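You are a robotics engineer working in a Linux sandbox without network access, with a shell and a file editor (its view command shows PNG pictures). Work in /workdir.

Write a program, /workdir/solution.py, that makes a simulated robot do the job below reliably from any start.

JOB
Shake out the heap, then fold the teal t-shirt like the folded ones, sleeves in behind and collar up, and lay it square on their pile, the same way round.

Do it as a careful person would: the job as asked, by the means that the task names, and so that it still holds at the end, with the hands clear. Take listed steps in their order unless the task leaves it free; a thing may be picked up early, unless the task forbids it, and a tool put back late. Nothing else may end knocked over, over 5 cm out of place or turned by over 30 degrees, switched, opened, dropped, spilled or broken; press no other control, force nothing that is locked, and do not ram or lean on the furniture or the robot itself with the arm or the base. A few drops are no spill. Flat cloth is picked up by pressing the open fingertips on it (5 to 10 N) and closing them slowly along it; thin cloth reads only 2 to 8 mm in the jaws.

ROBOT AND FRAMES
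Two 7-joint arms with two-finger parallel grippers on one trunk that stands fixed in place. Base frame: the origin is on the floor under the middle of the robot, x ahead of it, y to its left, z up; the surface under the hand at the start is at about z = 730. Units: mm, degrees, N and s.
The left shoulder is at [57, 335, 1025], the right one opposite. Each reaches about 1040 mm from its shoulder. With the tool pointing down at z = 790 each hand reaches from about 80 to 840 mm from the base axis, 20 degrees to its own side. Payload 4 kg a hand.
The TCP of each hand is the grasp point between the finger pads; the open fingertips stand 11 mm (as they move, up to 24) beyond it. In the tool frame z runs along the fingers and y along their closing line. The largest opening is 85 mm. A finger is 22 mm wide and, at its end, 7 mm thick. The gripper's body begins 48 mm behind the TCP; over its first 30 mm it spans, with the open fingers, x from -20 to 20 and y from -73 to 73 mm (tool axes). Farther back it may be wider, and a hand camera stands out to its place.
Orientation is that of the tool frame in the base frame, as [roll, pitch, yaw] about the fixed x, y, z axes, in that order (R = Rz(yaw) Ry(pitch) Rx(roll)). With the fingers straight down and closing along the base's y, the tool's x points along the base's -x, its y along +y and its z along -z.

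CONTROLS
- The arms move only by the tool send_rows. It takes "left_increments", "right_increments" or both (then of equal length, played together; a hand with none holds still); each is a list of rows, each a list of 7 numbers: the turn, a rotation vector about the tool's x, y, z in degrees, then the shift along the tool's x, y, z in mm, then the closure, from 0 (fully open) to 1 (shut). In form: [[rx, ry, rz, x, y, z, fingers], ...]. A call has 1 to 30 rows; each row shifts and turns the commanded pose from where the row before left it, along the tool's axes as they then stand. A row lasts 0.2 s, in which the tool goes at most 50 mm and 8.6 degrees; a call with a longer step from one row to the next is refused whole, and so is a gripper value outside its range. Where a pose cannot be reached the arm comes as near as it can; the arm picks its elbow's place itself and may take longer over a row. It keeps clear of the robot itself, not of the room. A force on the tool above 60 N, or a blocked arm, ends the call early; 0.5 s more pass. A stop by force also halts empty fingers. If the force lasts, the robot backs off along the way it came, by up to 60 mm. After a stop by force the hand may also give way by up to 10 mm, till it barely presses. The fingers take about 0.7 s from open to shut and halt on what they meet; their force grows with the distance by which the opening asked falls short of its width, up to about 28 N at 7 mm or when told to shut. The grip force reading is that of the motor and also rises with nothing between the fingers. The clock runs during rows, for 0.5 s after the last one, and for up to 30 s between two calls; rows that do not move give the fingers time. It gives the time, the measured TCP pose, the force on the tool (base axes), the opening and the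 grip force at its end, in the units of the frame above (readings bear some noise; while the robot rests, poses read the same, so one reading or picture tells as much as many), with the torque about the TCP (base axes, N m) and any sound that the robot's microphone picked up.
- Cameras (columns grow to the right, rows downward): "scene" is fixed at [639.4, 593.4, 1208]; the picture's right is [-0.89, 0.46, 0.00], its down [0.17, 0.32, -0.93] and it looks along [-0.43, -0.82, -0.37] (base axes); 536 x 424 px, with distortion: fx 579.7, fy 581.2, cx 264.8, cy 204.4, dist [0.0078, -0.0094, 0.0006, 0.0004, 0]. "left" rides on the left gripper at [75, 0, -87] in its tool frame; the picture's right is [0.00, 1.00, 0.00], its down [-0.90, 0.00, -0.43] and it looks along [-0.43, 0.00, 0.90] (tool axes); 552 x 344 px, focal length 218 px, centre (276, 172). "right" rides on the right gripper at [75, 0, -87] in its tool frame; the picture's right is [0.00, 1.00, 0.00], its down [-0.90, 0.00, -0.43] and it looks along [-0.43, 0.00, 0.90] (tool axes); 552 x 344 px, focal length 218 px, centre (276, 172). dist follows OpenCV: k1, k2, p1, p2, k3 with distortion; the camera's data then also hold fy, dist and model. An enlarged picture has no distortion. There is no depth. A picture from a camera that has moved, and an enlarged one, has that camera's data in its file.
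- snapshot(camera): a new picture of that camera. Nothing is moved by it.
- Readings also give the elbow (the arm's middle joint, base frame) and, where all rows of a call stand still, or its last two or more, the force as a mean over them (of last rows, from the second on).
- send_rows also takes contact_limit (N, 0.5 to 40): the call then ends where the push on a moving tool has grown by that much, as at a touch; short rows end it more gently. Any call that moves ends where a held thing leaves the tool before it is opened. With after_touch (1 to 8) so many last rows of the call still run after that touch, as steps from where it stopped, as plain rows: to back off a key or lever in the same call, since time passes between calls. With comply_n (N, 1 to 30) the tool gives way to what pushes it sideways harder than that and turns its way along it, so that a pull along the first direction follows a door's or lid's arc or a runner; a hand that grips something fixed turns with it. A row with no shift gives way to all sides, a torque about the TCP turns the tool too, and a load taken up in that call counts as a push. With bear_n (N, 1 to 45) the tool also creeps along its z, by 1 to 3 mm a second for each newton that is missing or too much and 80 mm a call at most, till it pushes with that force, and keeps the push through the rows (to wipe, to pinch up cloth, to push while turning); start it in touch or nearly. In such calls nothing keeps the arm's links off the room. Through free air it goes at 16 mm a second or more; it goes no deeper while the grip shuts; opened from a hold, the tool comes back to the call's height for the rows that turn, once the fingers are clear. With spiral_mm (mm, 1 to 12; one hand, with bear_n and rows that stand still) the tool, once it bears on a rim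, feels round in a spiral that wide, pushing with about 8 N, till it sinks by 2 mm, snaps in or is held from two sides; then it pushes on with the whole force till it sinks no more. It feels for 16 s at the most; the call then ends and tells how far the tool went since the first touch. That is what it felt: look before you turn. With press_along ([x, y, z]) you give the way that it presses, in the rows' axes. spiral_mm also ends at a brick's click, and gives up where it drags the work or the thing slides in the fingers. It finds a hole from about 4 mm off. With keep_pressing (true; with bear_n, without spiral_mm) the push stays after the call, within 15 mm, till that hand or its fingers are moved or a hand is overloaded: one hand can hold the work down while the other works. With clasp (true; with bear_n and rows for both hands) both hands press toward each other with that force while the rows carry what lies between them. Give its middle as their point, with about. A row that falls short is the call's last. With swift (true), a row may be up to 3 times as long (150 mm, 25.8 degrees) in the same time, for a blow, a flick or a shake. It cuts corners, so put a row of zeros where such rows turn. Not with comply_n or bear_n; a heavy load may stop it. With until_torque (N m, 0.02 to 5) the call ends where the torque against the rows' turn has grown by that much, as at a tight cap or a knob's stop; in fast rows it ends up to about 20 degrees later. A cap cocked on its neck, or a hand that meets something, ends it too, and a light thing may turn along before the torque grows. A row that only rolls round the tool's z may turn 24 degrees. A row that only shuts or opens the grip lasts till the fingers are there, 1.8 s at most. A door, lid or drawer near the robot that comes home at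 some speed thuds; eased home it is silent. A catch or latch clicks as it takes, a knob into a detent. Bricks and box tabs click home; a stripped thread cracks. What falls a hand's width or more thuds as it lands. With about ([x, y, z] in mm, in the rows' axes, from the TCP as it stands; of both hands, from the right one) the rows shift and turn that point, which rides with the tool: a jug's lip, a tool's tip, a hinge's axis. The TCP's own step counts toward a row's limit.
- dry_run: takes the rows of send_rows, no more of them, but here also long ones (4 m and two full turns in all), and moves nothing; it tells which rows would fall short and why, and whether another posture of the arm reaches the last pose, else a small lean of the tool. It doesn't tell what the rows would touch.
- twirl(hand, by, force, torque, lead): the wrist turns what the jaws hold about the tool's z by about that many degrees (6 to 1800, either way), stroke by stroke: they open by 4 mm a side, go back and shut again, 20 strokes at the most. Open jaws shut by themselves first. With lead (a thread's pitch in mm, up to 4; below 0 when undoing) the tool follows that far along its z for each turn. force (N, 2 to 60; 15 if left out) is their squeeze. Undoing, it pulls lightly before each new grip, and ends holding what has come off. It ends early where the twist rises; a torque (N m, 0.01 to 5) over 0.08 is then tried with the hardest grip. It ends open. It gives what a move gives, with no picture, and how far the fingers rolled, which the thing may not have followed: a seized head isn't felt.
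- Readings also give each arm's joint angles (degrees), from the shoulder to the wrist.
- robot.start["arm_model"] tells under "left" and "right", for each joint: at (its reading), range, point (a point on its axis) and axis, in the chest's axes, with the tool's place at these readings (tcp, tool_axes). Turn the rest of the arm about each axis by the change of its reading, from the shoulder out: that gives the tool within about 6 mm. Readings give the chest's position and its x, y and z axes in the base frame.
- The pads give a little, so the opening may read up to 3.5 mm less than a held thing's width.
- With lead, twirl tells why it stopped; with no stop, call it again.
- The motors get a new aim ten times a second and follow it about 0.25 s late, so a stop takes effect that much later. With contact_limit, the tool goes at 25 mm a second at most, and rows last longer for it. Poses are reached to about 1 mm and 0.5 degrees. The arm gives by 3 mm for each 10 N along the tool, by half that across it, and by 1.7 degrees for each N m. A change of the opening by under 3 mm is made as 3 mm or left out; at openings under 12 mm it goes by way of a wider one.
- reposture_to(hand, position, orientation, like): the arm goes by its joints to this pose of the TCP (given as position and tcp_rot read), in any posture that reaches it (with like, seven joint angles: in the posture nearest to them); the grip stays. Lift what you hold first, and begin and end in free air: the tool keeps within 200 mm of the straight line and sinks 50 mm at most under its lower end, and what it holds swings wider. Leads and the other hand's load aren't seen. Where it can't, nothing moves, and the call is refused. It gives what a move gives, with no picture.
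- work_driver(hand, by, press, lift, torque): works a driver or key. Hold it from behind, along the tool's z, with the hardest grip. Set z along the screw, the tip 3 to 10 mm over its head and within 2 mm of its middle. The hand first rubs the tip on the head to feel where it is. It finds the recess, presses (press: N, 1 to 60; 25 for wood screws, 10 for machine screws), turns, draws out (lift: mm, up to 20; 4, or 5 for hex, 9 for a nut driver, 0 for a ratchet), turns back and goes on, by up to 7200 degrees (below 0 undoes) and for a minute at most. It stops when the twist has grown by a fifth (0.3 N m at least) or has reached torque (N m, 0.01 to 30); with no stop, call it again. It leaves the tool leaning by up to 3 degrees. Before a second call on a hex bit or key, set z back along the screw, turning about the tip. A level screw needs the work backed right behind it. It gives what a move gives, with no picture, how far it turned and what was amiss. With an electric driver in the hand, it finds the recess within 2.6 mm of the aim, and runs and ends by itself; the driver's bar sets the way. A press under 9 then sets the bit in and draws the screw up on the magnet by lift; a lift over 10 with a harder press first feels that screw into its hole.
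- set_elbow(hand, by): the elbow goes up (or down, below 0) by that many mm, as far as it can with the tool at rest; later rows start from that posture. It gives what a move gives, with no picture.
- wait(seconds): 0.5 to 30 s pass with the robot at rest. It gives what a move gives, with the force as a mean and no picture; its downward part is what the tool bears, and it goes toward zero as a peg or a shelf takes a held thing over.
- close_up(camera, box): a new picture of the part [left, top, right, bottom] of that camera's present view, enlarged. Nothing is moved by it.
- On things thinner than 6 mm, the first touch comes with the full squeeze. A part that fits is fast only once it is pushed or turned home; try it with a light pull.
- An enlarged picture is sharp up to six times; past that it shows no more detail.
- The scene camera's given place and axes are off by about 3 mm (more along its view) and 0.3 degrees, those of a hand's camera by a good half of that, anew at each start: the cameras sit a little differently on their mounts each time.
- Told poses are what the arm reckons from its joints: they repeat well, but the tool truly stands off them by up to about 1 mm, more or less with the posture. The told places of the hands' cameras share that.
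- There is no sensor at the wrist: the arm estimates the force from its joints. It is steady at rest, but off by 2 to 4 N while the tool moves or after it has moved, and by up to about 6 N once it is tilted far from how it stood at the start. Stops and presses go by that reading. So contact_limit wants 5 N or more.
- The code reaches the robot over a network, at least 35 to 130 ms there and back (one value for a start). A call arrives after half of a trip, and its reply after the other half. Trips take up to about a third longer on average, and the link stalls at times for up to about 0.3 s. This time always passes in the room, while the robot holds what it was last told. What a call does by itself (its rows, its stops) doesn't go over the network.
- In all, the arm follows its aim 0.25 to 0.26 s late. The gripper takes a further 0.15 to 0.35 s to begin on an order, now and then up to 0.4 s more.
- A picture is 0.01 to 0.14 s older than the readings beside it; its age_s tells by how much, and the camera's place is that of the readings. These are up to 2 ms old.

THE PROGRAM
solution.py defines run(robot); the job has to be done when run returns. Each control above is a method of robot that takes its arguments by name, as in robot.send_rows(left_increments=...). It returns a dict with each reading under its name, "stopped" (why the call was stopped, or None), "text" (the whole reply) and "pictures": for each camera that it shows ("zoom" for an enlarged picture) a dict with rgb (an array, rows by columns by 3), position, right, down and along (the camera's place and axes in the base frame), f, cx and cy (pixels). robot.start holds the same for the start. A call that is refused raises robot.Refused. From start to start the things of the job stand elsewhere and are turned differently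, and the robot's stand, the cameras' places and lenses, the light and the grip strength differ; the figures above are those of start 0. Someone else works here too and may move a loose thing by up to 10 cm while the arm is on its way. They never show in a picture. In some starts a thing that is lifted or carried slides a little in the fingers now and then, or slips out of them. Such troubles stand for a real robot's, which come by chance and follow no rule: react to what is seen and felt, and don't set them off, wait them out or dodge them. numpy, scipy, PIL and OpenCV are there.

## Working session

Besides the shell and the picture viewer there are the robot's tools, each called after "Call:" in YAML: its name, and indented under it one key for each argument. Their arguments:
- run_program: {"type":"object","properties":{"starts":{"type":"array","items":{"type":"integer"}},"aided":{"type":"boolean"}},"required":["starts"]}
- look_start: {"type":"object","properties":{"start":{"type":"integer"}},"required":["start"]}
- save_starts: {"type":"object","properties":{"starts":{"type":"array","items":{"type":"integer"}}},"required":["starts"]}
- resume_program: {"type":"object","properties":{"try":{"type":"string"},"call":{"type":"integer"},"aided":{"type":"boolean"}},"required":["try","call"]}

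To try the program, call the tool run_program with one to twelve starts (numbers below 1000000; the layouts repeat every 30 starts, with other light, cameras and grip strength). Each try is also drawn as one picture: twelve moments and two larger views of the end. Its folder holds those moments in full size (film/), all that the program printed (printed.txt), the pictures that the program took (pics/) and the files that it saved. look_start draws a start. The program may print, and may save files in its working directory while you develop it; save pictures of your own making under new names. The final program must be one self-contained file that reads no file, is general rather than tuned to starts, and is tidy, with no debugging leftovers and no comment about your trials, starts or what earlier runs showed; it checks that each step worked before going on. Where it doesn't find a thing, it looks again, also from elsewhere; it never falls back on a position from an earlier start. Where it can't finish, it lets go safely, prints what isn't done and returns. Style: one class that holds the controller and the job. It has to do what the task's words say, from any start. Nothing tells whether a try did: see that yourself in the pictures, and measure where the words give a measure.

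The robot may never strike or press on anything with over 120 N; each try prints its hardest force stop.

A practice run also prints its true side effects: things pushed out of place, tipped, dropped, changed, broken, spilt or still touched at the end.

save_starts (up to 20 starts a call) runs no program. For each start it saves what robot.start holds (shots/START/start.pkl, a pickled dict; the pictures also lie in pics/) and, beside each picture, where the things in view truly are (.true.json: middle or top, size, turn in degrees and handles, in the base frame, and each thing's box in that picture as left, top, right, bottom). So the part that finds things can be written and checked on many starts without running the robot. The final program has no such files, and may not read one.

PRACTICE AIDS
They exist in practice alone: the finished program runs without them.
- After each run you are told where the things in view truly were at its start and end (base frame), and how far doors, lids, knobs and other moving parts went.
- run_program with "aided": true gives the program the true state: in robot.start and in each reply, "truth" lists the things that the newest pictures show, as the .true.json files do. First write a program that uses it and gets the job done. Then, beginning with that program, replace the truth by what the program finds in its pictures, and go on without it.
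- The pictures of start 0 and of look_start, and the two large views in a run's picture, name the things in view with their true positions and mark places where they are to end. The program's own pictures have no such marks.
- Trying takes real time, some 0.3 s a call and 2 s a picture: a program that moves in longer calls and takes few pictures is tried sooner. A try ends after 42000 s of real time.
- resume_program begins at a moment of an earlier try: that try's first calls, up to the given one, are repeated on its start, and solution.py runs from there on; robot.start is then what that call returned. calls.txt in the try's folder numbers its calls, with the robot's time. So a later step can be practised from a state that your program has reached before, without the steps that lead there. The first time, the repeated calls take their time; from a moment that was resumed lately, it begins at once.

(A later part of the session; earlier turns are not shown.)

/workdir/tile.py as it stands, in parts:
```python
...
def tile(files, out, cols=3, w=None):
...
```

```bash
cd /workdir; cat src/var.py; cat src/dev.py; cat sim/uu.py sim/go.py sim/par.sh; cat tmp/ed.py tmp/real.py
```

```text
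class Var(ShirtFolder):
    H2, UIN, ULIFT, UTOP, TAUT, W, CT, BACK, OVER, FAR, SPEED = 230, 48, 230, 300, 12, 125, 6, 270, 0, 0, 250

    def fold_under(self, side):
        origin, axis = self.placement
        line, inward = 90 + wrap(heading(axis) - 90, 180), -1j * side * axis
        ends = sorted((self.on_shirt(along + 1j * side * self.W) for along in (HEM.real + 6, 236)), key=np.imag)
        grips = {RIGHT: (ends[0], line), LEFT: (ends[1], line)}
        middle, span = (ends[0] + ends[1]) / 2, abs(ends[0] - ends[1]) + self.TAUT
        self.pinch(grips, line, [(middle + 220 * inward, line, span)])
        H = self.H2
        self.glide(self.pair(middle + 30 * inward, line, span, TABLE + 25), self.pair(middle + (H - 5) * inward, line, span, TABLE + H), speed=350)
        self.pause(1)
        self.glide(self.pair(middle + 35 * inward, line, span, TABLE + 30), self.pair(middle + 14 * inward, line, span, TABLE + 8), speed=300)
        self.release(-30 * inward)

    def u1(self):
        self.placement = self.fit(self.distance, outline())
        self.fold_under(-1)
        return self.u2

    def u2(self):
        self.fold_under(1)
        return self.u3

    def u3(self):
        shape = outline(-HALF_WIDTH, HALF_WIDTH)
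        self.placement = self.refine(self.distance, shape, self.placement)[0]
        self.misfit(shape)
        axis = self.placement[1]
        line = heading(axis) + 90
        grips = {hand: (self.on_shirt(CREASE + 1j * SIDE[hand] * (self.W + 4 - self.UIN)), line) for hand in HANDS}
        line = 90 + wrap(line - 90)
        if line < 45: line += 360 * 0
        middle, span = (grips[LEFT][0] + grips[RIGHT][0]) / 2, abs(grips[LEFT][0] - grips[RIGHT][0]) + self.CT
        origin, way = self.pile
        final, lift = heading(way) + 90, self.ULIFT
        held = CREASE + 14
        places = np.r_[middle + self.BACK * axis, middle + (self.BACK - 170) * axis, origin + way * (held + np.array([340 - 120j + self.FAR, 260 - 10j + self.FAR + 1j * self.OVER, 130 + 0.7j * self.OVER, 0]))]
        keys = np.c_[places.real, places.imag, [line, line, final - 35, final - 5, final, final],
                     [TABLE + self.UTOP, TABLE + lift, *(PILE_TOP + np.array([lift, lift, min(lift, 50 + 0.3 * lift), 18]))]]
        walked = np.r_[0, np.cumsum(np.hypot(np.abs(np.diff(places)), np.diff(keys[:, 3])))]
        path = PchipInterpolator(walked, keys)(np.linspace(0, walked[-1], 25))
        self.pinch(grips, line, [(flat(key), key[2], span) for key in path[::6]])
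        self.glide(self.pair(middle + self.BACK / 14 * axis, line, span, TABLE + 25), self.pair(flat(path[0]), line, span, path[0][3]), speed=300)
        self.glide(*(self.pair(flat(key), key[2], span, key[3]) for key in path), speed=self.SPEED)
        self.release(-30 * way)
        self.placement = self.pile


class Dev(Var):
    folder = "."

    def __init__(self, robot):
        import time
        self.t0, self.count, self.truth = time.time(), 0, None
        self.file = open(self.folder + "/log.txt", "a")
        super().__init__(robot)
        for name in ("lay_by_diagonal", "hang_and_trail", "hang_and_lay", "fold_over", "fold_by_hanging", "shake_out", "fold_first_side",
                     "fold_second_side", "fold_in_half", "lay_on_pile", "check_pile", "put_down", "pinch", "lay_by_corners"):
            if hasattr(self, name):
                setattr(self, name, self.traced(name, getattr(self, name)))

    def log(self, *a):
        import time
        print(f"[{time.time() - self.t0:5.0f} c{self.state['clock']:6.1f}]", *a, file=self.file, flush=True)

    def report(self, *a):
        r, v = self.state, lambda x: ",".join(f"{k:.0f}" for k in x)
        self.log(*a, *[f"| {h[0]} {v(r[h + '_position'])} e{v(self.position(h) - self.aim[h][:3])} F{v(r[h + '_wrist_force'])} w{r[h + '_grip_width']} g{r[h + '_finger_force']:.0f} q{v(r[h + '_joint angles'])} el{v(r[h + '_elbow'] - self.joints(h, self.aim[h])[2])}" for h in HANDS])
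        for line in r["text"].split("\n"):
            if line.strip() and not line.startswith(("left_", "right_", "chest", "clock")) and "allow" not in line:
                self.log("     !!", line)

    def reposture(self, *a, **k):
        super().reposture(*a, **k)
        self.report("went", a[0])

    def traced(self, name, method):
        def call(*a, **k):
            import re
            self.log(">>", name, re.sub(r"np\.\w+|\.\d+", "", str(a)) if a else "")
            try:
                return method(*a, **k)
            except Exception as error:
                self.log("XX", name, repr(error))
                raise
        return call

    def send(self, *a, **k):
        rows = len(self.queue)
        try:
            super().send(*a, **k)
        finally:
            if rows: self.report(f"sent {rows}", *k)

    def look(self, *a, **k):
        super().look(*a, **k)
        self.count += 1
        self.fresh = True
        self.dump()

    def misfit(self, shape):
        gaps, beyond = super().misfit(shape)
        self.log(f"   misfit {np.round(self.placement[0])} {heading(self.placement[1]):.0f} within12 {(np.abs(gaps) < 12).mean():.2f} within25 {(np.abs(gaps) < 25).mean():.2f} max {gaps.max():.0f} beyond {beyond:.0f} up {self.face_up()}")
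        self.dump(self.on_shirt(shape[0]))
        return gaps, beyond

    def pinch(self, grips, *a):
        for hand, (place, yaw) in grips.items():
            for pad in (0.5j * JAW, -0.5j * JAW):
                ends = [tuple(int(v) for v in cell(place + (pad + e) * toward(yaw))[::-1]) for e in (11, -11)]
                cv2.line(self.image, *ends, (0, 0, 255) if hand == RIGHT else (255, 80, 0), 2)
        self.write()
        super().pinch(grips, *a)

    def dump(self, points=(), z=TABLE + 3):
        total, weight = 0, 1e-6
        clear = cv2.fillPoly(np.ones((344, 552), np.float32), [FINGERS_IN_VIEW, FINGERS_IN_VIEW * [-1, 1] + [552, 0]], 0)
        for p in self.pictures:
            rays = np.dstack([GRID.real, GRID.imag, np.full(GRID.shape, z)]) - p["position"]
            depth = np.maximum(rays @ p["along"], 1)
            px = np.float32(np.dstack([p[c] - 0.5 + p["f"] * (rays @ p[a]) / depth for c, a in (("cx", "right"), ("cy", "down"))]))
            w = (cv2.remap(clear, px, None, cv2.INTER_LINEAR) > 0.99) * (600 / np.linalg.norm(rays, axis=2)) ** 30
            rgb = cv2.remap(np.float32(p["rgb"]), px, None, cv2.INTER_CUBIC)
            total, weight = total + w[..., None] * rgb * 225 / np.percentile(rgb, 80, axis=(0, 1)), weight + w[..., None]
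        self.image = np.ascontiguousarray(np.clip(total / weight, 0, 255).astype(np.uint8)[:, :, ::-1])
        for row, column in cell(np.asarray(points, complex)).T:
            if 0 <= row < GRID.shape[0] - 1 and 0 <= column < GRID.shape[1] - 1:
                self.image[int(row + 0.5), int(column + 0.5)] = (0, 0, 255)
        self.write()

    def write(self):
        cv2.imwrite(f"{self.folder}/dbg_{self.count:02d}.png", self.image[::-1, ::-1])


class Real(Dev):
    """Adds pictures during the folds, the true state and a limit of real time."""

    def __init__(self, robot):
        super().__init__(robot)
        self.folding = False
        seed = int(abs(robot.start["right_position"][0] * 10 + robot.start["left_position"][1] * 70))
        for k, (name, values) in enumerate(CHOICES.items()):
            setattr(self, name, values[np.random.RandomState(seed + k).randint(len(values))])
        self.log("choices", {name: getattr(self, name) for name in CHOICES})

    def traced(self, name, method):
        inner = super().traced(name, method)

        def call(*a, **k):
            if name in ("fold_over", "fold_by_hanging", "fold_in_half", "lay_on_pile"):
                self.folding = True
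            if name in ("shake_out", "lay_by_diagonal", "put_down"):
                self.folding = False
            return inner(*a, **k)
        return call

    def snap(self, *cameras):
        for camera in cameras:
            reply = self.robot.snapshot(camera=camera)
        self.log("   snap", cameras)

    def squeeze(self, hands, openings):
        super().squeeze(hands, openings)
        if self.folding:
            self.snap(*hands)

    def release(self, *a):
        if self.folding and self.twist:
            self.send()
            self.snap(*self.twist, "scene")
        super().release(*a)

    def look(self, hands=HANDS, aside=175):
        import time
        snapshot = self.robot.snapshot
        super().look(hands, aside)
        if len(hands) == 2:
            for thing in (self.robot.snapshot(camera="scene").get("truth") or []):
                if "teal" in thing["name"]:
                    self.log("   truth", {k: v for k, v in thing.items() if k not in ("name", "box")})
            if time.time() - self.t0 > LIMIT:
                raise TimeoutError


def run(robot):
    import traceback
    job = Real(robot)
    try:
        job.work()
    except Exception:
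        job.log(traceback.format_exc())
    job.log("end")


LIMIT = 6000
CHOICES = dict(LIFT=(110, 170, 230), RIM=(-10, 3), APEX=(150, 200, 250))
from three import *
BASE={k:v for k,v in vars(G['Var']).items() if k.isupper()}
def run(n,bend,first,last,par={},ims=None,show=(2,3),cloth={}):
    for k,v in {**BASE,**par}.items(): setattr(G['Var'],k,v)
    def prep(r,s):
        r.lay_flat(np.array([590,-130])+r.rs.uniform(-15,15,2),-90+r.rs.uniform(-4,4),True); step=s.u1
        name=lambda k:f'/workdir/sim/heaps/u{n}_{bend}_{k}.pkl'
        if first:
            x,s.placement=pickle.load(open(name(first-1),'rb')); r.c.set(x); step=[0,s.u2,s.u3][first]
        for k in range(first,last):
            s.look(); s.find_pile()
            try: step=step()
            except RuntimeError as e: print('  X',e); s.put_down()
            s.send(); r.wait(1); pickle.dump((r.c.x,s.placement),open(name(k),'wb'))
            if k in show: ims.append(shot(r,r.c.x.mean(0) if k<2 else r.pile,f'{n} b{bend} s{k} {list(par.values())}',520 if k>1 else 370))
            if k==1: print('   strip',r.profile(r.where([0,-40])[:2],np.angle(s.placement[1],deg=True)))
            if k==2: print('   final',r.profile(),par,[w[:40] for w in r.warn][:2])
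            if step is None: break
    return episode(n,film=True,prep=prep,heap=False,cloth=dict(bend=bend,**cloth))
if __name__=='__main__':
    ims=[]
    for a in eval(sys.argv[1]): run(*a,ims=ims,show=eval(os.environ.get('SHOW','(0,1,2)')))
    tile(ims,sys.argv[2] if len(sys.argv)>2 else '/workdir/tmp/a.png',int(os.environ.get('COLS',5)))
import sys, os, shutil, time, traceback
os.environ['OMP_NUM_THREADS']=os.environ['OPENBLAS_NUM_THREADS']='1'
from robot import *
cv2.setNumThreads(1)
G={}; exec(compile(open('/workdir/src/main.py').read(),'/workdir/src/main.py','exec'),G); exec(compile(open('/workdir/src/var.py').read(),'var','exec'),G); exec(compile(open('/workdir/src/dev.py').read(),'dev','exec'),G)
def episode(n,film=False,prep=None,top=1,**kw):
    d=f'/workdir/tmp/sim/{n}'; shutil.rmtree(d,ignore_errors=True); os.makedirs(d); G['Dev'].folder=d
    r=Robot(n,out=film or None,**kw); s=G[os.environ.get('CLS','Dev')](r); t=time.time(); note=r.note; r.note=lambda m:(s.log('   ##',m),r.warn.append(m))
    def few(f):
        def call(*a):
            keep,r.layers=r.layers,top
            try: return f(*a)
            finally: r.layers=keep
        return call
    s.lay_by_diagonal=few(s.lay_by_diagonal); s.lay_by_corners=few(s.lay_by_corners)
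    try: (prep or (lambda r,s:s.work()))(r,s)
    except Exception: traceback.print_exc()
    if not os.environ.get('Q'): print(n,r.judge(),f'{time.time()-t:.0f}s',[w[:60] for w in r.warn][:6],flush=True)
    if film: r.save_film(d+'/film.png')
    return r,s
if __name__=='__main__':
    for n in eval(sys.argv[1]): episode(n,**eval(sys.argv[2] if len(sys.argv)>2 else '{}'))
#!/bin/bash
# par.sh script listA listB
cd /workdir/sim; export Q=1
python3 $1 "$2" /workdir/tmp/b.png > /workdir/tmp/o0 2>&1 &
python3 $1 "$3" /workdir/tmp/c.png > /workdir/tmp/o1 2>&1; wait; cat /workdir/tmp/o0 /workdir/tmp/o1 | cut -c1-220
cd ..; python3 -c "
import cv2,numpy as np
a,b=cv2.imread('tmp/b.png'),cv2.imread('tmp/c.png'); w=max(a.shape[1],b.shape[1])
cv2.imwrite('tmp/a.png',np.vstack([np.pad(i,((0,0),(0,w-i.shape[1]),(0,0))) for i in (a,b)]))"
class Ed:
    def __init__(s,p): s.p=p; s.t=open(p).read()
    def rep(s,a,b):
        assert s.t.count(a)>=1,a
        s.t=s.t.replace(a,b); s.save()
    def between(s,a,b,new):
        i=s.t.index(a); j=s.t.index(b,i) if b else len(s.t); s.t=s.t[:i]+new+s.t[j:]; s.save()
    def save(s): open(s.p,'w').write(s.t)
m=Ed('/workdir/src/main.py'); d=Ed('/workdir/src/dev.py')
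import sys, json, glob, os, pickle, numpy as np, cv2
G={}; exec(compile(open('/workdir/src/main.py').read(),'/workdir/src/main.py','exec'),G); exec(compile(open('/workdir/src/var.py').read(),'var','exec'),G); exec(compile(open('/workdir/src/dev.py').read(),'dev','exec'),G)
globals().update({k:v for k,v in G.items() if not k.startswith('__')})
def load(f):
    j=json.load(open(f[:-4]+'.json')); d={k:np.array(j[k],float) for k in('position','right','down','along')}
    d.update(f=j.get('f',j.get('fx')),cx=j['cx'],cy=j['cy'],rgb=cv2.imread(f)[:,:,::-1].copy()); return d
class R: 
    start=pickle.load(open('/workdir/shots/0/start.pkl','rb'))
def dev(files,folder='/workdir/tmp/real',count=0):
    os.makedirs(folder,exist_ok=True); G['Dev'].folder=folder; s=G['Dev'](R); s.pictures=[load(f) for f in files]; s.count=count; s.find_shirt(TABLE+3); s.dump(); return s
```

```bash
cd /workdir; ls runs; ls runs/008_*/dbg_* | awk -F/ '{print $2}' | uniq -c; cat tmp/sh.py; cat tmp/seq.py; cat tmp/r1.py; cat tile.py
```

```text
002_start1
004_start0
005_start0
005_start1
005_start2
005_start3
006_start0
006_start1
006_start10
006_start12
006_start15
006_start19
006_start2
006_start22
006_start3
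006_start5
006_start6
006_start9
007_start3
007_start8
008_start11
008_start13
008_start14
008_start16
008_start17
008_start18
008_start21
008_start23
008_start25
008_start4
008_start7
008_start8
009_start30
009_start31
009_start32
009_start33
009_start34
009_start35
009_start36
009_start37
010_start14
      6 008_start11
      7 008_start13
      6 008_start14
      6 008_start16
      7 008_start17
      7 008_start18
      7 008_start21
      7 008_start23
      6 008_start25
      6 008_start4
      7 008_start7
      7 008_start8
import sys,glob,cv2,numpy as np
sys.path.insert(0,'/workdir')
from tile import tile
# sh.py pattern ids cols [first:last]
pat,ids,cols=sys.argv[1],eval(sys.argv[2]),int(sys.argv[3]); sl=sys.argv[4] if len(sys.argv)>4 else f'-{cols}:'
ims=[]
for n in ids:
    fs=eval(f"sorted(glob.glob(pat%n+'/dbg_*.png'))[{sl}]")
    row=[]
    for f in fs:
        im=cv2.imread(f)[20:-25,20:]; im=cv2.resize(im,None,fx=min(1,1900/cols/im.shape[1]),fy=min(1,1900/cols/im.shape[1]),interpolation=cv2.INTER_AREA); cv2.putText(im,f'{n}:{f[-6:-4]}',(3,14),0,.5,(0,255,255),1); row.append(im)
    ims+=row+([row[0]*0]*(-len(row)%cols) if row and len(sys.argv)<6 else [])
tile(ims,'/workdir/tmp/a.png',cols)
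import sys,glob,re
for d in sorted(glob.glob(sys.argv[1]),key=lambda d:int(re.findall(r'\d+',d)[-1])):
    out=[]
    for l in open(d+'/log.txt',errors='ignore'):
        m=re.match(r'\[ *(\d+) c *([\d.]+)\] (>>|XX) (\w+) ?(.*)',l)
        if m and m[4]!='pinch':
            n=re.sub('hang_and_|lay_by_|fold_','',m[4])
            if m[3]=='XX':
                if not out[-1].startswith('!'): out.append('!'+m[5][13:50])
            else: out.append(n)
        m=re.match(r'\[ *(\d+) c *([\d.]+)\]',l); last=m.groups() if m else last
    print(d.split('/')[-1],last,' '.join(out))
exec(open('/workdir/tmp/real.py').read())
import time
for k,d in enumerate(sorted(glob.glob('/workdir/runs/006_start*'))):
    fs=[sorted(glob.glob(d+f'/pics/*_{h}.png'))[-1] for h in('left','right')]
    s=dev(fs,count=k); t=time.time(); s.placement=s.fit(s.distance,outline()); g,b=s.misfit(outline())
    print(d[-8:],np.round(s.placement[0]),round(heading(s.placement[1])),(abs(g)<12).mean().round(2),round(b),s.face_up(),round(time.time()-t,1),[int(s.corner(on_side(c,sd))[1]) for c in(HEM,CUFF) for sd in(1,-1)])
import sys, cv2, numpy as np, os
def tile(files, out, cols=3, w=None):
    ims=[]
    for f in files:
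        im=cv2.imread(f) if isinstance(f,str) else f
        if w: im=cv2.resize(im,(w,int(im.shape[0]*w/im.shape[1])),interpolation=cv2.INTER_AREA if w<im.shape[1] else cv2.INTER_CUBIC)
        im=im.copy()
        if isinstance(f,str): cv2.putText(im,'/'.join(f.split('/')[-3::2]),(4,14),0,0.45,(0,255,255),1)
        ims.append(im)
    H=max(i.shape[0] for i in ims); W=max(i.shape[1] for i in ims)
    rows=(len(ims)+cols-1)//cols
    o=np.zeros((rows*H,cols*W,3),np.uint8)
    for k,im in enumerate(ims):
        o[k//cols*H:k//cols*H+im.shape[0],k%cols*W:k%cols*W+im.shape[1]]=im
    cv2.imwrite(out,o)
if __name__=='__main__':
    tile(sys.argv[4:],sys.argv[1],int(sys.argv[2]),int(sys.argv[3]) or None)
```

```bash
cd /workdir; cat sim/robot.py; cat sim/three.py
```

```text
import pickle, json, sys, os, time, numpy as np, cv2
from scipy.spatial.transform import Rotation as Rot
sys.path.insert(0,'/workdir')
from kin import Arm
from cloth import Cloth, outline
HANDS=('left','right'); TICK=0.02
class Refused(Exception): pass
PILES={int(k):v for k,v in json.load(open('/workdir/sim/piles.json')).items()}; PILES[9]=[480,520,-20]
ext=lambda w:24.5-13.5*(w/85)**2.5
BOX=np.array([[0,1,3],[0,3,2],[4,6,7],[4,7,5],[0,4,5],[0,5,1],[2,3,7],[2,7,6],[0,2,6],[0,6,4],[1,5,7],[1,7,3]])
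def box(p,R,x,y,z): return np.array([[a,b,c] for a in x for b in y for c in z])@R.T+p
def limb(a,b,r):
    z=(b-a)/np.linalg.norm(b-a); x=np.cross(z,[.3,.5,.8]); x/=np.linalg.norm(x)
    return box(a,np.stack([x,np.cross(z,x),z],1),(-r,r),(-r,r),(0,np.linalg.norm(b-a)))
def segdist(a,b,c,d):
    t=np.linspace(0,1,9)[:,None]; return np.linalg.norm((a+t*(b-a))[:,None]-(c+t*(d-c))[None],axis=2).min()
def emblem(im,u,v):
    for r,col,o in((69,(250,190,50),0),(58,(240,130,50),2),(40,(205,60,70),8),(20,(215,205,205),16)): cv2.circle(im,(u,v+o),r,col,-1)
    for k in range(-80,80,18): cv2.rectangle(im,(u+k,v-112),(u+k+9,v-90),(190,190,195),-1)
class Robot:
    Refused=Refused; every=30
    def __init__(s,n,layers=None,cloth=None,slip=0.,shove=False,heap=True,out=None):
        s.rs=rs=np.random.RandomState(n); s.n=n; s.out=out; s.layers=layers; s.slip=slip; s.shove=shove
        st=pickle.load(open(f'/workdir/shots/{n%30}/start.pkl','rb')); s.arm={h:Arm(h) for h in HANDS}
        s.q={h:np.array(st[h+'_joint angles']) for h in HANDS}; s.p={}; s.R={}
        for h in HANDS:
            s.q[h]=s.arm[h].ik(s.q[h],np.array(st[h+'_position']),Rot.from_euler('xyz',st[h+'_tcp_rot'],degrees=True).as_matrix())[0]
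            s.p[h],s.R[h]=s.arm[h].fk(s.q[h])[:2]
        s.w={h:85. for h in HANDS}; s.g={h:0. for h in HANDS}; s.hold={h:None for h in HANDS}; s.push={h:0. for h in HANDS}; s.tried={h:False for h in HANDS}
        s.t=0; s.awake=0; s.quiet=0; s.warn=[]; s.film=[]; s.calls=0
        s.c=c=Cloth(**(cloth or {})); s.pile=np.array(PILES[n%30],float); c.set_pile(s.pile[:2],s.pile[2])
        s.tex=[np.full((800,800,3),(46,88,88),np.uint8) for _ in range(2)]; emblem(s.tex[0],400,400+35)
        s.ptex=np.zeros((400,400,3),np.uint8); o=np.array([(0,-179),(136,-179),(136,143),(84,161),(70,173),(40,156),(0,150)])
        cv2.fillPoly(s.ptex,[np.vstack([o,o[::-1]*[-1,1]])+200],(78,50,112)); emblem(s.ptex,200,200-65)
        s.cast={h:np.array([1+rs.uniform(-.08,.2),1,1+rs.uniform(-.15,.08)])*rs.uniform(.8,1.2) for h in HANDS}
        s.err={h:(rs.randn(3)*1.0,Rot.from_rotvec(rs.randn(3)*0.1,degrees=True).as_matrix()) for h in HANDS}
        if heap: s.make_heap()
        s.start=s.reply(); s.start['arm_model']=st['arm_model']; s.start['pictures']={}
    def make_heap(s):
        c=s.c; rs=s.rs; f=f'/workdir/sim/heaps/{s.n%24}.npy'
        if not os.path.exists(f):
            r=np.random.RandomState(s.n%24); R=Rot.from_euler('xz',[180*r.randint(2),r.uniform(0,360)],degrees=True)
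            k=r.randint(len(c.uv)); c.set(R.apply(np.c_[c.uv-c.uv[k],np.zeros(len(c.uv))])+[500,0,1600]); c.set_pile([5000,0],0); c.pin([k])
            for _ in range(150): c.advance(24,c.x[[k]])
            ph=r.uniform(0,6)
            for t in np.linspace(0,1,130): c.advance(24,np.array([[500+90*t*np.cos(ph+9*t),90*t*np.sin(ph+9*t),1600-770*t]]))
            c.pin([])
            for _ in range(80): c.advance(24)
            os.makedirs(os.path.dirname(f),exist_ok=True); np.save(f,c.x); c.set_pile(s.pile[:2],s.pile[2])
        x=np.load(f); x[:,:2]-=x[:,:2].mean(0); x=Rot.from_euler('z',rs.uniform(0,6.3)).apply(x)+[440,10,0]; c.set(x); s.quiet=99
    def lay_flat(s,centre,angle,face_up):
        c=s.c; a=np.radians(angle); v=np.array([np.cos(a),np.sin(a)]); u=np.array([v[1],-v[0]])*(1 if face_up else -1)
        c.set(np.c_[centre+c.uv[:,:1]*u+c.uv[:,1:]*v,np.full(len(c.uv),732.)])
    def where(s,uv):
        c=s.c; k=np.argsort(np.linalg.norm(c.uv-uv,axis=1))[:4]; A=np.c_[c.uv[k]-uv,np.ones(4)]
        return np.linalg.lstsq(A,c.x[k],rcond=None)[0][2]
    def hits(s,p):
        c=s.c; x=c.x; a,b,d=(x[c.T[:,i],:2]-p[:2] for i in range(3)); cr=lambda u,v:u[:,0]*v[:,1]-u[:,1]*v[:,0]
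        w=np.stack([cr(b,d),cr(d,a),cr(a,b)],1); w/=w.sum(1,keepdims=True)+1e-9; k=np.where((w>=0).all(1))[0]
        z=(x[c.T[k],2]*w[k]).sum(1); uv=(c.uv[c.T[k]]*w[k][...,None]).sum(1); o=np.argsort(-z); return z[o],uv[o]
    def ground(s,p):
        a=np.radians(s.pile[2]); d=p[:2]-s.pile[:2]
        return 768. if abs(d@[np.cos(a),np.sin(a)])<176 and abs(d@[-np.sin(a),np.cos(a)])<139 else 730.
    def tips(s,h,p,R): return [p+R@[0,k*(s.w[h]/2+3.5),ext(s.w[h])] for k in(-1,1)]
    def depth(s,h,p,R):
        if p[2]>850: return -99.
        if s.hold[h]: return max(s.ground(t)+s.hold[h]['floor']-t[2] for t in s.tips(h,p,R))
        return max(s.ground(t)+min(16,2.2*(s.hits(t)[0]<t[2]+60).sum())-t[2] for t in s.tips(h,p,R))
    def repin(s): s.c.pin(np.concatenate([g['idx'] for g in s.hold.values() if g]+[np.zeros(0,int)]))
    def grab(s,h):
        c=s.c; p,R,w=s.p[h],s.R[h],s.w[h]; tips=s.tips(h,p,R); m=(tips[0]+tips[1])/2; s.tried[h]=True
        if s.push[h]<1.0 and m[2]<s.ground(m)+25: s.note(f'{h} closes without pressing')
        if abs(tips[0][2]-tips[1][2])>4: s.note(f'{h} tips not level {tips[0][2]-tips[1][2]:.0f}')
        y=R[:,1]*[1,1,0]; y/=np.linalg.norm(y); F=np.stack([np.cross(y,[0,0,1]),y,[0,0,1]],1); L=(c.x-m)@F
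        ok=(np.abs(L[:,0])<14)&(np.abs(L[:,1])<w/2+8)&(L[:,2]<70)&(L[:,2]>(-22 if s.push[h]>=1 else 0))
        if s.layers:
            uv=np.vstack([s.hits(t)[1][:s.layers] for t in(m,*tips)])
            ok&=np.linalg.norm(c.uv[:,None]-uv[None],axis=2).min(1)<w/2+22 if len(uv) else False
        if not any(len(s.hits(t)[0]) for t in (m*.3+tips[0]*.7,m*.3+tips[1]*.7,*tips)): ok[:]=False
        for g in s.hold.values():
            if g: ok[g['idx']]=False
        idx=np.where(ok)[0]
        if len(idx):
            n=max(1,len(s.hits(m)[0])); s.hold[h]=dict(idx=idx,L=L[idx],F=R.T@F,w0=w,end=min(4+1.5*n,14.),floor=min(2.2*n,9),base=s.ground(m)-m[2]+2); s.repin()
            if s.out and not os.environ.get('Q'): print(f'      ({h} took uv',sorted({tuple(int(a) for a in (v/40).round()*40) for v in c.uv[idx]})[:6],')')
    def targets(s):
        out=[]
        for h,g in s.hold.items():
            if not g: continue
            L=g['L'].copy(); half=g['w0']/2+4; t=np.clip((g['w0']-s.w[h])/(g['w0']-g['end']),0,1); k=1-t*(1-6.5/half)
            a=np.abs(L[:,1]); y=np.sign(L[:,1])*(np.minimum(a,half)*k+np.maximum(a-half,0)); up=np.maximum(half-a,0)*np.sqrt(1-k*k)*.85
            hgt=L[:,2]-g['base']; L[:,1]=y+np.sign(L[:,1])*t*np.minimum(hgt,20)*.35; L[:,2]+=up-t*np.maximum(hgt-14,0)*.4
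            p,R=s.p[h],s.R[h]; out.append(p+R[:,2]*ext(s.w[h])+L@(R@g['F']).T)
        return np.vstack(out) if out else None
    def tick(s,goal):
        c=s.c; k=0; x=c.x; lo,hi=x.min(0)-60,x.max(0)+60
        for h in HANDS:
            if h in goal:
                p,R=goal[h]; s.p[h]=s.p[h]+(p-s.p[h])*.2; s.R[h]=R
            want=85*(1-s.g[h]); g=s.hold[h]; want=max(want,g['end'] if g else 0); d=np.clip(want-s.w[h],-120*TICK,120*TICK)
            if d<-.05 and not g and not s.tried[h] and s.p[h][2]<s.ground(s.p[h])+50 and s.depth(h,s.p[h],s.R[h])>-4: s.grab(h)
            if d>.05 or s.p[h][2]>830: s.tried[h]=False
            s.w[h]+=d
            if g and d>0 and s.w[h]>g['end']+(7 if s.push[h]<1 else g['w0']-g['end']-2): s.hold[h]=None; s.repin(); s.quiet=0
            if g and s.slip and s.p[h][2]>900 and s.rs.rand()<s.slip*TICK: s.hold[h]=None; s.repin(); s.quiet=0; s.tried[h]=True; s.lost=True; s.note(h+' SLIP')
            if (s.p[h]>lo-[80,80,300]).all() and (s.p[h]<hi+[80,80,0]).all():
                z=s.R[h][:,2]; c.CA[k,:3]=s.p[h]-z*75-c.Z0; c.CB[k,:3]=-z*220; c.CR[k]=40; k+=1
        c.N[5]=k
        if any(s.hold.values()): s.quiet=0
        if s.quiet<25:
            v=c.advance(27,s.targets()); s.awake+=TICK
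            s.quiet=s.quiet+1 if v<40 or np.abs(c.x-x).mean()<0.04 else s.quiet+0.15
        s.t+=TICK
        if s.out and s.quiet<25 and int(s.t/TICK+.5)%s.every==0: s.frame()
    def note(s,m):
        m=f'{s.t:.0f}s {m}'; s.warn.append(m)
        if s.out: print('   !!',m)
    def force(s,h):
        f=s.c.force(s.hold[h]['idx'])*.6 if s.hold[h] else np.zeros(3); return f+[0,0,s.push[h]]
    def reply(s,stopped=None):
        r=dict(stopped=stopped,text='clock',clock=round(s.t,1),pictures={})
        for h,a in s.arm.items():
            P=a.fk(s.q[h])[2]; r[h+'_position']=s.p[h].round(1).tolist(); r[h+'_tcp_rot']=Rot.from_matrix(s.R[h]).as_euler('xyz',degrees=True).round(1).tolist()
            r[h+'_wrist_force']=(s.force(h)+s.rs.randn(3)*1.2).round(1).tolist(); r[h+'_grip_width']=round(s.w[h],1); r[h+'_finger_force']=20. if s.hold[h] else 0.
            r[h+'_joint angles']=s.q[h].round(1).tolist(); r[h+'_elbow']=P[3].round(1).tolist()
        return r
    def check(s,seen):
        body={}
        def say(key,m):
            if key not in seen: seen.add(key); s.note(m)
        for h in HANDS:
            p,R,P,_=s.arm[h].fk(s.q[h]); z=R[:,2]; cam=p+R@[75,0,-95]
            body[h]=[(P[1],P[3],48,'upper'),(P[3],P[5],48,'fore'),(P[5],p-z*110,45,'wrist'),(p-z*70+R[:,1]*35,p-z*70-R[:,1]*35,28,'grip'),(p-z*50,p+z*15,14+s.w[h]/2,'finger'),(cam+R[:,1]*35,cam-R[:,1]*35,22,'cam')]
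            for a,b,r,name in body[h]:
                if min(a[1],b[1])-r<-490 or max(a[0],b[0])+r>1000: say(h+'wall',f'{h} {name} WALL {a.round()} {b.round()}')
                if name!='finger' and min(a[2]-s.ground(a),b[2]-s.ground(b))-r<0: say(h+'table',f'{h} {name} TABLE {a.round()} {b.round()}')
                if segdist(a,b,np.array([570,-115,1800.]),np.array([570,300,1800.]))<r+30: say(h+'lamp',f'{h} {name} LAMP')
            for a,b,r,name in body[h][2:]:
                if segdist(a,b,P[1]*[1,1,0]+[0,0,760],P[1])<r+52 or segdist(a,b,np.array([40,0,760.]),np.array([40,0,1800.]))<r+30: say(h+'base',f'{h} {name} BASE')
        for a,b,r,n1 in body['left']:
            for c,d,q,n2 in body['right']:
                if np.linalg.norm(a+b-c-d)<900 and segdist(a,b,c,d)<r+q+10: say('self',f'SELF left {n1} right {n2} {segdist(a,b,c,d)-r-q:.0f} at {s.p["left"].round()} {s.p["right"].round()}')
    def send_rows(s,left_increments=None,right_increments=None,swift=False,bear_n=None,contact_limit=None,**other):
        assert not other and not(swift and bear_n),other
        rows={h:r for h,r in(('left',left_increments),('right',right_increments)) if r}; n={len(r) for r in rows.values()}; assert len(n)==1; n=n.pop(); assert n<=30
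        m=3 if swift else 1
        for r in sum(rows.values(),[]):
            if np.linalg.norm(r[3:6])>50*m or np.linalg.norm(r[:3])>(24 if np.hypot(r[0],r[1])<.01 and not swift else 8.6*m) or not 0<=r[6]<=1: raise Refused(str(r))
        s.calls+=1
        if s.shove and s.rs.rand()<.15 and not any(s.hold.values()) and s.t<20:
            s.shove=False; d=s.rs.uniform(-70,70,2); s.c.set(s.c.x+[*d,0]); s.note(f'SHOVE {d.round()}')
        cmd={h:(s.p[h].copy(),s.R[h].copy()) for h in rows}; creep={h:0. for h in rows}; seen=set(); stopped=None; s.lost=False
        f0={h:s.force(h) for h in rows}; goal={}; late={h:[s.g[h]]*12 for h in rows}
        for i in range(n+1):
            nxt={}; ticks=10 if i<n else 32
            for h in rows:
                p,R=cmd[h]; r=rows[h][i] if i<n else [0]*6+[rows[h][-1][6] if not stopped else late[h][-1]]
                pt,Rt=p+R@r[3:6],R@Rot.from_rotvec(r[:3],degrees=True).as_matrix(); q0=s.q[h]
                s.q[h],e,er,P=s.arm[h].ik(q0,pt,Rt,14); nxt[h]=(pt,Rt,r)
                if e>3 or er>1.5:
                    if h+'short' not in seen: seen.add(h+'short'); s.note(f'{h} SHORT {e:.0f} {er:.0f} at {pt.round()} q {s.q[h].round()}')
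                    pt,Rt=s.arm[h].fk(s.q[h])[:2]
                nxt[h]+=(pt,Rt); ticks=max(ticks,int(np.abs(s.q[h]-q0).max()/(130 if swift else 70)/TICK))
                if contact_limit: ticks=max(ticks,int(np.linalg.norm(r[3:6])/25/TICK))
            s.check(seen); a0={h:goal.get(h,(s.p[h],s.R[h])) if i==0 else last[h] for h in rows}; last={h:nxt[h][3:] for h in rows}
            rv={h:Rot.from_matrix(a0[h][1].T@last[h][1]).as_rotvec() for h in rows}
            for k in range(ticks):
                u=(k+1)/ticks
                for h in rows:
                    R=a0[h][1]@cv2.Rodrigues(rv[h]*u)[0]; p=a0[h][0]+(last[h][0]-a0[h][0])*u+R[:,2]*creep[h]; d=s.depth(h,p,R)
                    s.push[h]=max(0,d*3.3); goal[h]=(p+[0,0,max(d,0)],R)
                    if bear_n: creep[h]=min(80,creep[h]+(bear_n-s.push[h])*2*TICK)
                    late[h].append(nxt[h][2][6]); s.g[h]=late[h].pop(0)
                s.tick(goal)
                if not stopped:
                    if s.lost: stopped='what was held has left the hand'
                    elif max(s.push.values())>60: stopped='force'; s.note(f'FORCE {s.push}')
                    elif contact_limit and k%3==0 and any(np.linalg.norm(s.force(h)-f0[h])>contact_limit for h in rows): stopped='contact'
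                    if stopped: break
            if max(s.push.values())>25 and 'push' not in seen: seen.add('push'); s.note(f'push {s.push}')
            if stopped:
                for h in rows: s.q[h]=s.arm[h].ik(s.q[h],*goal[h],8)[0]
                for _ in range(30): s.tick(goal)
                break
            cmd={h:nxt[h][:2] for h in rows}
        for h in rows:
            s.p[h]=goal[h][0]; s.push[h]=min(s.push[h],10)
        return s.reply(stopped)
    def wait(s,seconds):
        for _ in range(int(seconds/TICK)): s.tick({})
        return s.reply()
    def reposture_to(s,hand,position,orientation,like):
        a=s.arm[hand]; R=Rot.from_euler('xyz',orientation,degrees=True).as_matrix(); q0=s.q[hand]
        q1,e,er,P=a.ik(np.clip(like,*a.rng.T),np.array(position,float),R,60)
        if e>2 or er>1: s.note(f'{hand} REPOSTURE refused {np.round(position)} {np.round(like)}'); raise Refused('no posture')
        keep=s.warn; note=s.note; got=[]; s.note=got.append; s.q[hand]=q1; s.check(set()); s.note=note
        if any('SELF' in m or 'BASE' in m for m in got): s.q[hand]=q0; s.note('REPOSTURE refused '+got[0]); raise Refused('it found no way there; nothing moved')
        s.calls+=1; seen={'self'}
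        for u in np.linspace(0,1,12):
            s.q[hand]=q0+(q1-q0)*u; s.p[hand],s.R[hand]=a.fk(s.q[hand])[:2]; s.check(seen)
            for _ in range(4): s.tick({})
        s.t+=5; return s.reply()
    def set_elbow(s,hand,by):
        a=s.arm[hand]; q=s.q[hand]; z0=a.fk(q)[2][3,2]
        for _ in range(120):
            p,R,P,J=a.jac(q); nl=np.linalg.svd(J)[2][-1]; dz=a.fk(q+nl)[2][3,2]-P[3,2]
            if abs(dz)<.1 or abs(P[3,2]-z0)>abs(by): break
            q=a.ik(q+nl*np.sign(dz*by),s.p[hand],s.R[hand],4)[0]
        s.q[hand]=q; return s.wait(1.5)
    def scene(s,skip=None):
        c=s.c; V=[c.x]; col=[]; a=np.radians(s.pile[2])
        def add(v,k): V.append(v); col.append(k)
        for h in HANDS:
            p,R,P,_=s.arm[h].fk(s.q[h]); p,R=s.p[h],s.R[h]; w=s.w[h]/2; e=ext(s.w[h])
            for k in(-1,1):
                add(box(p,R,(-11,11),(k*w,k*(w+7)),(e-40,e)),(30,30,30)); add(box(p,R,(-16,16),(k*(w+2),k*(w+30)),(-70,e-40)),(25,25,25))
            if h!=skip: add(box(p,R,(-35,35),(-40,40),(-140,-50)),(25,25,25)); add(box(p,R,(50,95),(-45,45),(-115,-88)),(190,190,190)); add(limb(p-R[:,2]*140,P[5],38),(170,170,170))
            add(limb(P[5],P[3],38),(170,170,170)); add(limb(P[3],P[1],40),(170,170,170)); add(limb(P[1]*[1,1,0]+[0,0,750],P[1],42),(170,170,170))
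        add(box(np.zeros(3),np.eye(3),(-50,180),(-480,480),(725,755)),(30,28,28))
        T=np.vstack([c.T]+[BOX+len(c.uv)+8*i for i in range(len(col))])
        return np.vstack(V),T,np.array(col,float)
    def render(s,cam,w,h,skip=None):
        c=s.c; V,T,col=s.scene(skip); I,B,Z=c.raster(V,T,cam,w,h); f4=lambda v:np.asarray(v,'f4')
        ray=f4(cam['along'])+f4((np.arange(w)+.5-cam['cx'])/cam['f'])[None,:,None]*f4(cam['right'])+f4((np.arange(h)+.5-cam['cy'])/cam['f'])[:,None,None]*f4(cam['down'])
        def plane(z):
            t=(z-cam['position'][2])/np.minimum(ray[...,2],-1e-3); return f4(cam['position'][0]+t*ray[...,0]),f4(cam['position'][1]+t*ray[...,1]),t
        x,y,far=plane(730); im=np.empty((h,w,3),'f4'); im[:]=(150,147,143); im*=(1.05+(y-300)/4000).clip(.7,1.2)[...,None]
        im[(x>1003)|(y<-495)]=(135,128,115); im[(x<1003)&(y>800)]=(55,85,65); a=np.radians(s.pile[2])
        for z in(740,749,758,766):
            x,y,t=plane(z); x-=s.pile[0]; y-=s.pile[1]
            g=cv2.remap(s.ptex,f4(200-x*np.sin(a)+y*np.cos(a)),f4(200+x*np.cos(a)+y*np.sin(a)-(14 if z<750 else 0)),cv2.INTER_NEAREST); m=g[...,2]>0
            im[m]=g[m] if z>750 else(40,40,42); far=np.where(m,t,far)
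        nt=len(c.T); vis=(I>=0)&(Z*(far+3)>1); m=vis&(I<nt); k=c.T[I[m]]; b=B[m][...,None]; c.f['normals']()
        n=(c.NR[k,:3]*b).sum(1); uv=((c.uv[k]*b).sum(1)+400).astype(int); x=c.x; fn=np.cross(x[c.T[:,1]]-x[c.T[:,0]],x[c.T[:,2]]-x[c.T[:,0]])
        front=(fn[I[m]]*ray[m]).sum(1)<0
        im[m]=np.where(front[:,None],s.tex[0][uv[:,1],uv[:,0]],s.tex[1][uv[:,1],uv[:,0]])*(0.5+0.55*np.abs(n@[.25,.35,.9]))[:,None]
        m2=vis&~m; im[m2]=col[(I[m2]-nt)//12]*(0.8+0.04*((I[m2]-nt)%12//2))[:,None]
        d=f4(np.minimum(np.where(m,1/(Z+1e-9),far),3000)); im*=(1-np.clip((d-cv2.GaussianBlur(d,(0,0),w/250))/14,0,.4))[...,None]
        return im
    def camera(s,h):
        p,R=s.p[h],s.R[h]; return dict(position=p+R@[75,0,-87],right=R[:,1].copy(),down=R@[-.9028,0,-.43],along=R@[-.43,0,.9028],f=217.5,cx=276.,cy=172.)
    def shoot(s,h,cam,over):
        dp,dR=s.err[h]; true=dict(position=cam['position']+dp,**{k:dR@cam[k] for k in('right','down','along')},**{k:cam[k]*over for k in('f','cx','cy')})
        im=cv2.resize(s.render(true,552*over,344*over,h),(552,344),interpolation=cv2.INTER_AREA); im=cv2.GaussianBlur(im,(0,0),.5)
        cam['rgb']=(im*s.cast[h]+s.rs.randn(344,552,1)*2).clip(0,255).astype('u1'); s.wait(.12); return cam
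    def snapshot(s,camera): return {} if camera=='scene' else dict(pictures={camera:s.shoot(camera,s.camera(camera),2)})
    def close_up(s,camera,box):
        cam=s.camera(camera); k=min(552/(box[2]-box[0]),344/(box[3]-box[1])); cam.update(f=cam['f']*k,cx=(276-box[0])*k,cy=(172-box[1])*k)
        return dict(pictures={'zoom':s.shoot(camera,cam,1)})
    def view(s,pos,at,f,w,h):
        a=np.array(at,float)-pos; a/=np.linalg.norm(a); r=np.cross(a,[0.02,0,1]); r/=np.linalg.norm(r)
        return (s.render(dict(position=np.array(pos,float),along=a,right=r,down=np.cross(a,r),f=f,cx=w/2,cy=h/2),w,h)*1.3).clip(0,255).astype('u1')[:,:,::-1].copy()
    def frame(s):
        im=s.view([1900,-700,1700],[480,70,960],380,240,210); cv2.putText(im,f'{s.t:.1f}',(2,12),0,.4,(0,255,255),1); s.film.append(im)
    def judge(s):
        c=s.c; x=c.x; a=np.radians(s.pile[2]); U=np.array([[np.cos(a),np.sin(a)],[-np.sin(a),np.cos(a)]]); L=(x[:,:2]-s.pile[:2])@U.T
        lo,hi=L.min(0),L.max(0); neck=(s.where([0,240])[:2]-s.pile[:2])@U.T; edges=np.array([lo[0]+179,hi[0]-173,lo[1]+136,hi[1]-136])
        z,uv=s.hits(s.where([0,35])); c.f['normals'](); front=(np.abs(c.uv[:,0])<110)&(c.uv[:,1]>-30); up=c.NR[front,2].mean()
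        top=np.mean([np.linalg.norm(s.hits(x[k]+1e-3)[1][:1]-c.uv[k])<15 for k in np.where(front&(np.arange(len(x))>=c.nb))[0]])
        m=np.zeros((600,600),'u1')
        for t in c.T: cv2.fillConvexPoly(m,(L[t]+300).astype('i4'),1)
        side=lambda k:np.array([np.where(r)[0][[0,-1]] for r in k if r.any()] or [[0,0]])
        e=side(m[int(lo[1])+330:int(hi[1])+270])[:,0]; f=side(m.T[int(lo[0])+325:int(hi[0])+255]); wob=max(np.ptp(e),*np.ptp(f,axis=0))
        ok=np.abs(edges).max()<22 and abs(edges[1]-edges[0])<22 and abs(edges[3]-edges[2])<22 and abs(neck[1])<20 and neck[0]>100 and up>.9 and top>.97 and wob<=20 and not any(s.hold.values())
        return dict(ok=bool(ok),edges=edges.round().tolist(),neck=neck.round().tolist(),up=round(float(up),2),top=round(float(top),2),wob=int(wob),zmax=int(x[:,2].max()),t=int(s.t),awake=int(s.awake),calls=s.calls)
    def profile(s,c0=None,ang=None):
        c=s.c; a=np.radians(s.pile[2] if ang is None else ang); U=np.array([[np.cos(a),np.sin(a)],[-np.sin(a),np.cos(a)]]); L=(c.x[:,:2]-(s.pile[:2] if c0 is None else c0))@U.T
        m=np.zeros((900,900),'u1')
        for t in c.T: cv2.fillConvexPoly(m,(L[t]+450).astype('i4'),1)
        lo,hi=L[:,0].min(),L[:,0].max(); ks=np.linspace(lo+20,hi-60,8).astype(int)+450
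        e=np.array([np.where(m[:,k])[0][[0,-1]]-450 for k in ks])
        return f'x {lo:.0f}..{hi:.0f} R {e[:,0].tolist()} L {e[:,1].tolist()} z {np.percentile(c.x[:,2],[90,100]).round().tolist()}'
    def save_film(s,name,first=0,last=None,cols=8,step=1):
        f=s.film[first:last:step]; f=f+[f[0]*0]*(-len(f)%cols); cv2.imwrite(name,np.vstack([np.hstack(f[i:i+cols]) for i in range(0,len(f),cols)]))
if __name__=='__main__':
    for n in range(int(sys.argv[1]),24,2): Robot(n)
from go import *
sys.path.insert(0,'/workdir'); from tile import tile
def shot(r,c,txt,f=520,size=380):
    sc=r.scene; r.scene=lambda skip=None:(r.c.x,r.c.T,np.zeros((1,3)))
    im=r.view([c[0]-1,c[1],1500],[c[0],c[1],740],f,size,size); r.scene=sc
    cv2.putText(im,txt,(3,14),0,.45,(0,255,255),1); return im
BASE={k:v for k,v in vars(G['ShirtFolder']).items() if k.isupper()}
def run(n,bend,first,last,par={},ims=None,show=(2,3),cloth={}):
    "steps first..last-1; states are cached after each step"
    for k,v in {**BASE,**par}.items(): setattr(G['ShirtFolder'],k,v)
    def prep(r,s):
        r.lay_flat(np.array([565,-45])+r.rs.uniform(-15,15,2),88+r.rs.uniform(-4,4),n%2==0); step=s.fold_first_side
        name=lambda k:f'/workdir/sim/heaps/s{n}_{bend}_{k}.pkl'
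        if first:
            x,s.placement=pickle.load(open(name(first-1),'rb')); r.c.set(x); step=[0,s.fold_second_side,s.fold_in_half,s.lay_on_pile][first]
        for k in range(first,last):
            s.look(); s.find_pile()
            try: step=step()
            except RuntimeError as e: print('  X',e); s.put_down()
            s.send(); r.wait(1); pickle.dump((r.c.x,s.placement),open(name(k),'wb'))
            if k in show: ims.append(shot(r,r.c.x.mean(0) if k<3 else r.pile,f'{n} b{bend} s{k} {list(par.values())}',520 if k>1 else 370))
            if step is None: break
    return episode(n,film=True,prep=prep,heap=False,cloth=dict(bend=bend,**cloth))
if __name__=='__main__':
    ims=[]
    for a in eval(sys.argv[1]): run(*a,ims=ims,show=eval(os.environ.get('SHOW','(2,3)')))
    tile(ims,sys.argv[2] if len(sys.argv)>2 else '/workdir/tmp/a.png',int(os.environ.get('COLS',5)))
```

```bash
cd /workdir; python3 tmp/seq.py "runs/008_*"; python3 - <<'E'
import sys,glob,cv2
sys.path.insert(0,'/workdir')
from tile import tile
ims=[]
for n in (4,7,8,11,13,14,16,17,18,21,23,25):
    for k in (4,):
        f=f'runs/008_start{n}/dbg_{k:02d}.png'
        im=cv2.imread(f)[20:-25,120:]; cv2.putText(im,f'{n}:{k}',(3,14),0,.5,(0,255,255),1); ims.append(im)
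for n in (7,13,17,18):
    f=f'runs/008_start{n}/dbg_07.png'
    im=cv2.imread(f)[20:-25,120:]; cv2.putText(im,f'{n}:7',(3,14),0,.5,(0,255,255),1); ims.append(im)
tile(ims,'tmp/a.png',4,470)
E
```

```text
008_start4 ('6381', '197.4') diagonal trail trail lay shake_out corners lay first_side shake_out corners lay
008_start7 ('7287', '189.8') diagonal trail trail lay shake_out diagonal trail trail lay
008_start8 ('7418', '201.6') diagonal trail trail lay shake_out diagonal trail trail lay
008_start11 ('6881', '210.2') diagonal trail trail lay shake_out corners lay first_side shake_out corners lay
008_start13 ('6642', '181.6') diagonal trail trail lay shake_out diagonal trail trail lay
008_start14 ('6217', '201.2') diagonal trail trail lay shake_out corners lay first_side shake_out corners lay
008_start16 ('6519', '205.6') diagonal trail trail lay shake_out corners lay first_side shake_out corners lay
008_start17 ('7576', '204.6') diagonal trail trail lay shake_out corners diagonal trail trail lay
008_start18 ('7320', '203.3') diagonal trail trail lay shake_out diagonal trail trail lay
008_start21 ('7406', '197.2') diagonal trail trail lay shake_out diagonal trail trail lay
008_start23 ('7824', '224.9') diagonal trail trail lay shake_out corners diagonal trail trail lay
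008_start25 ('6585', '195.6') diagonal trail trail lay shake_out corners lay first_side over
```

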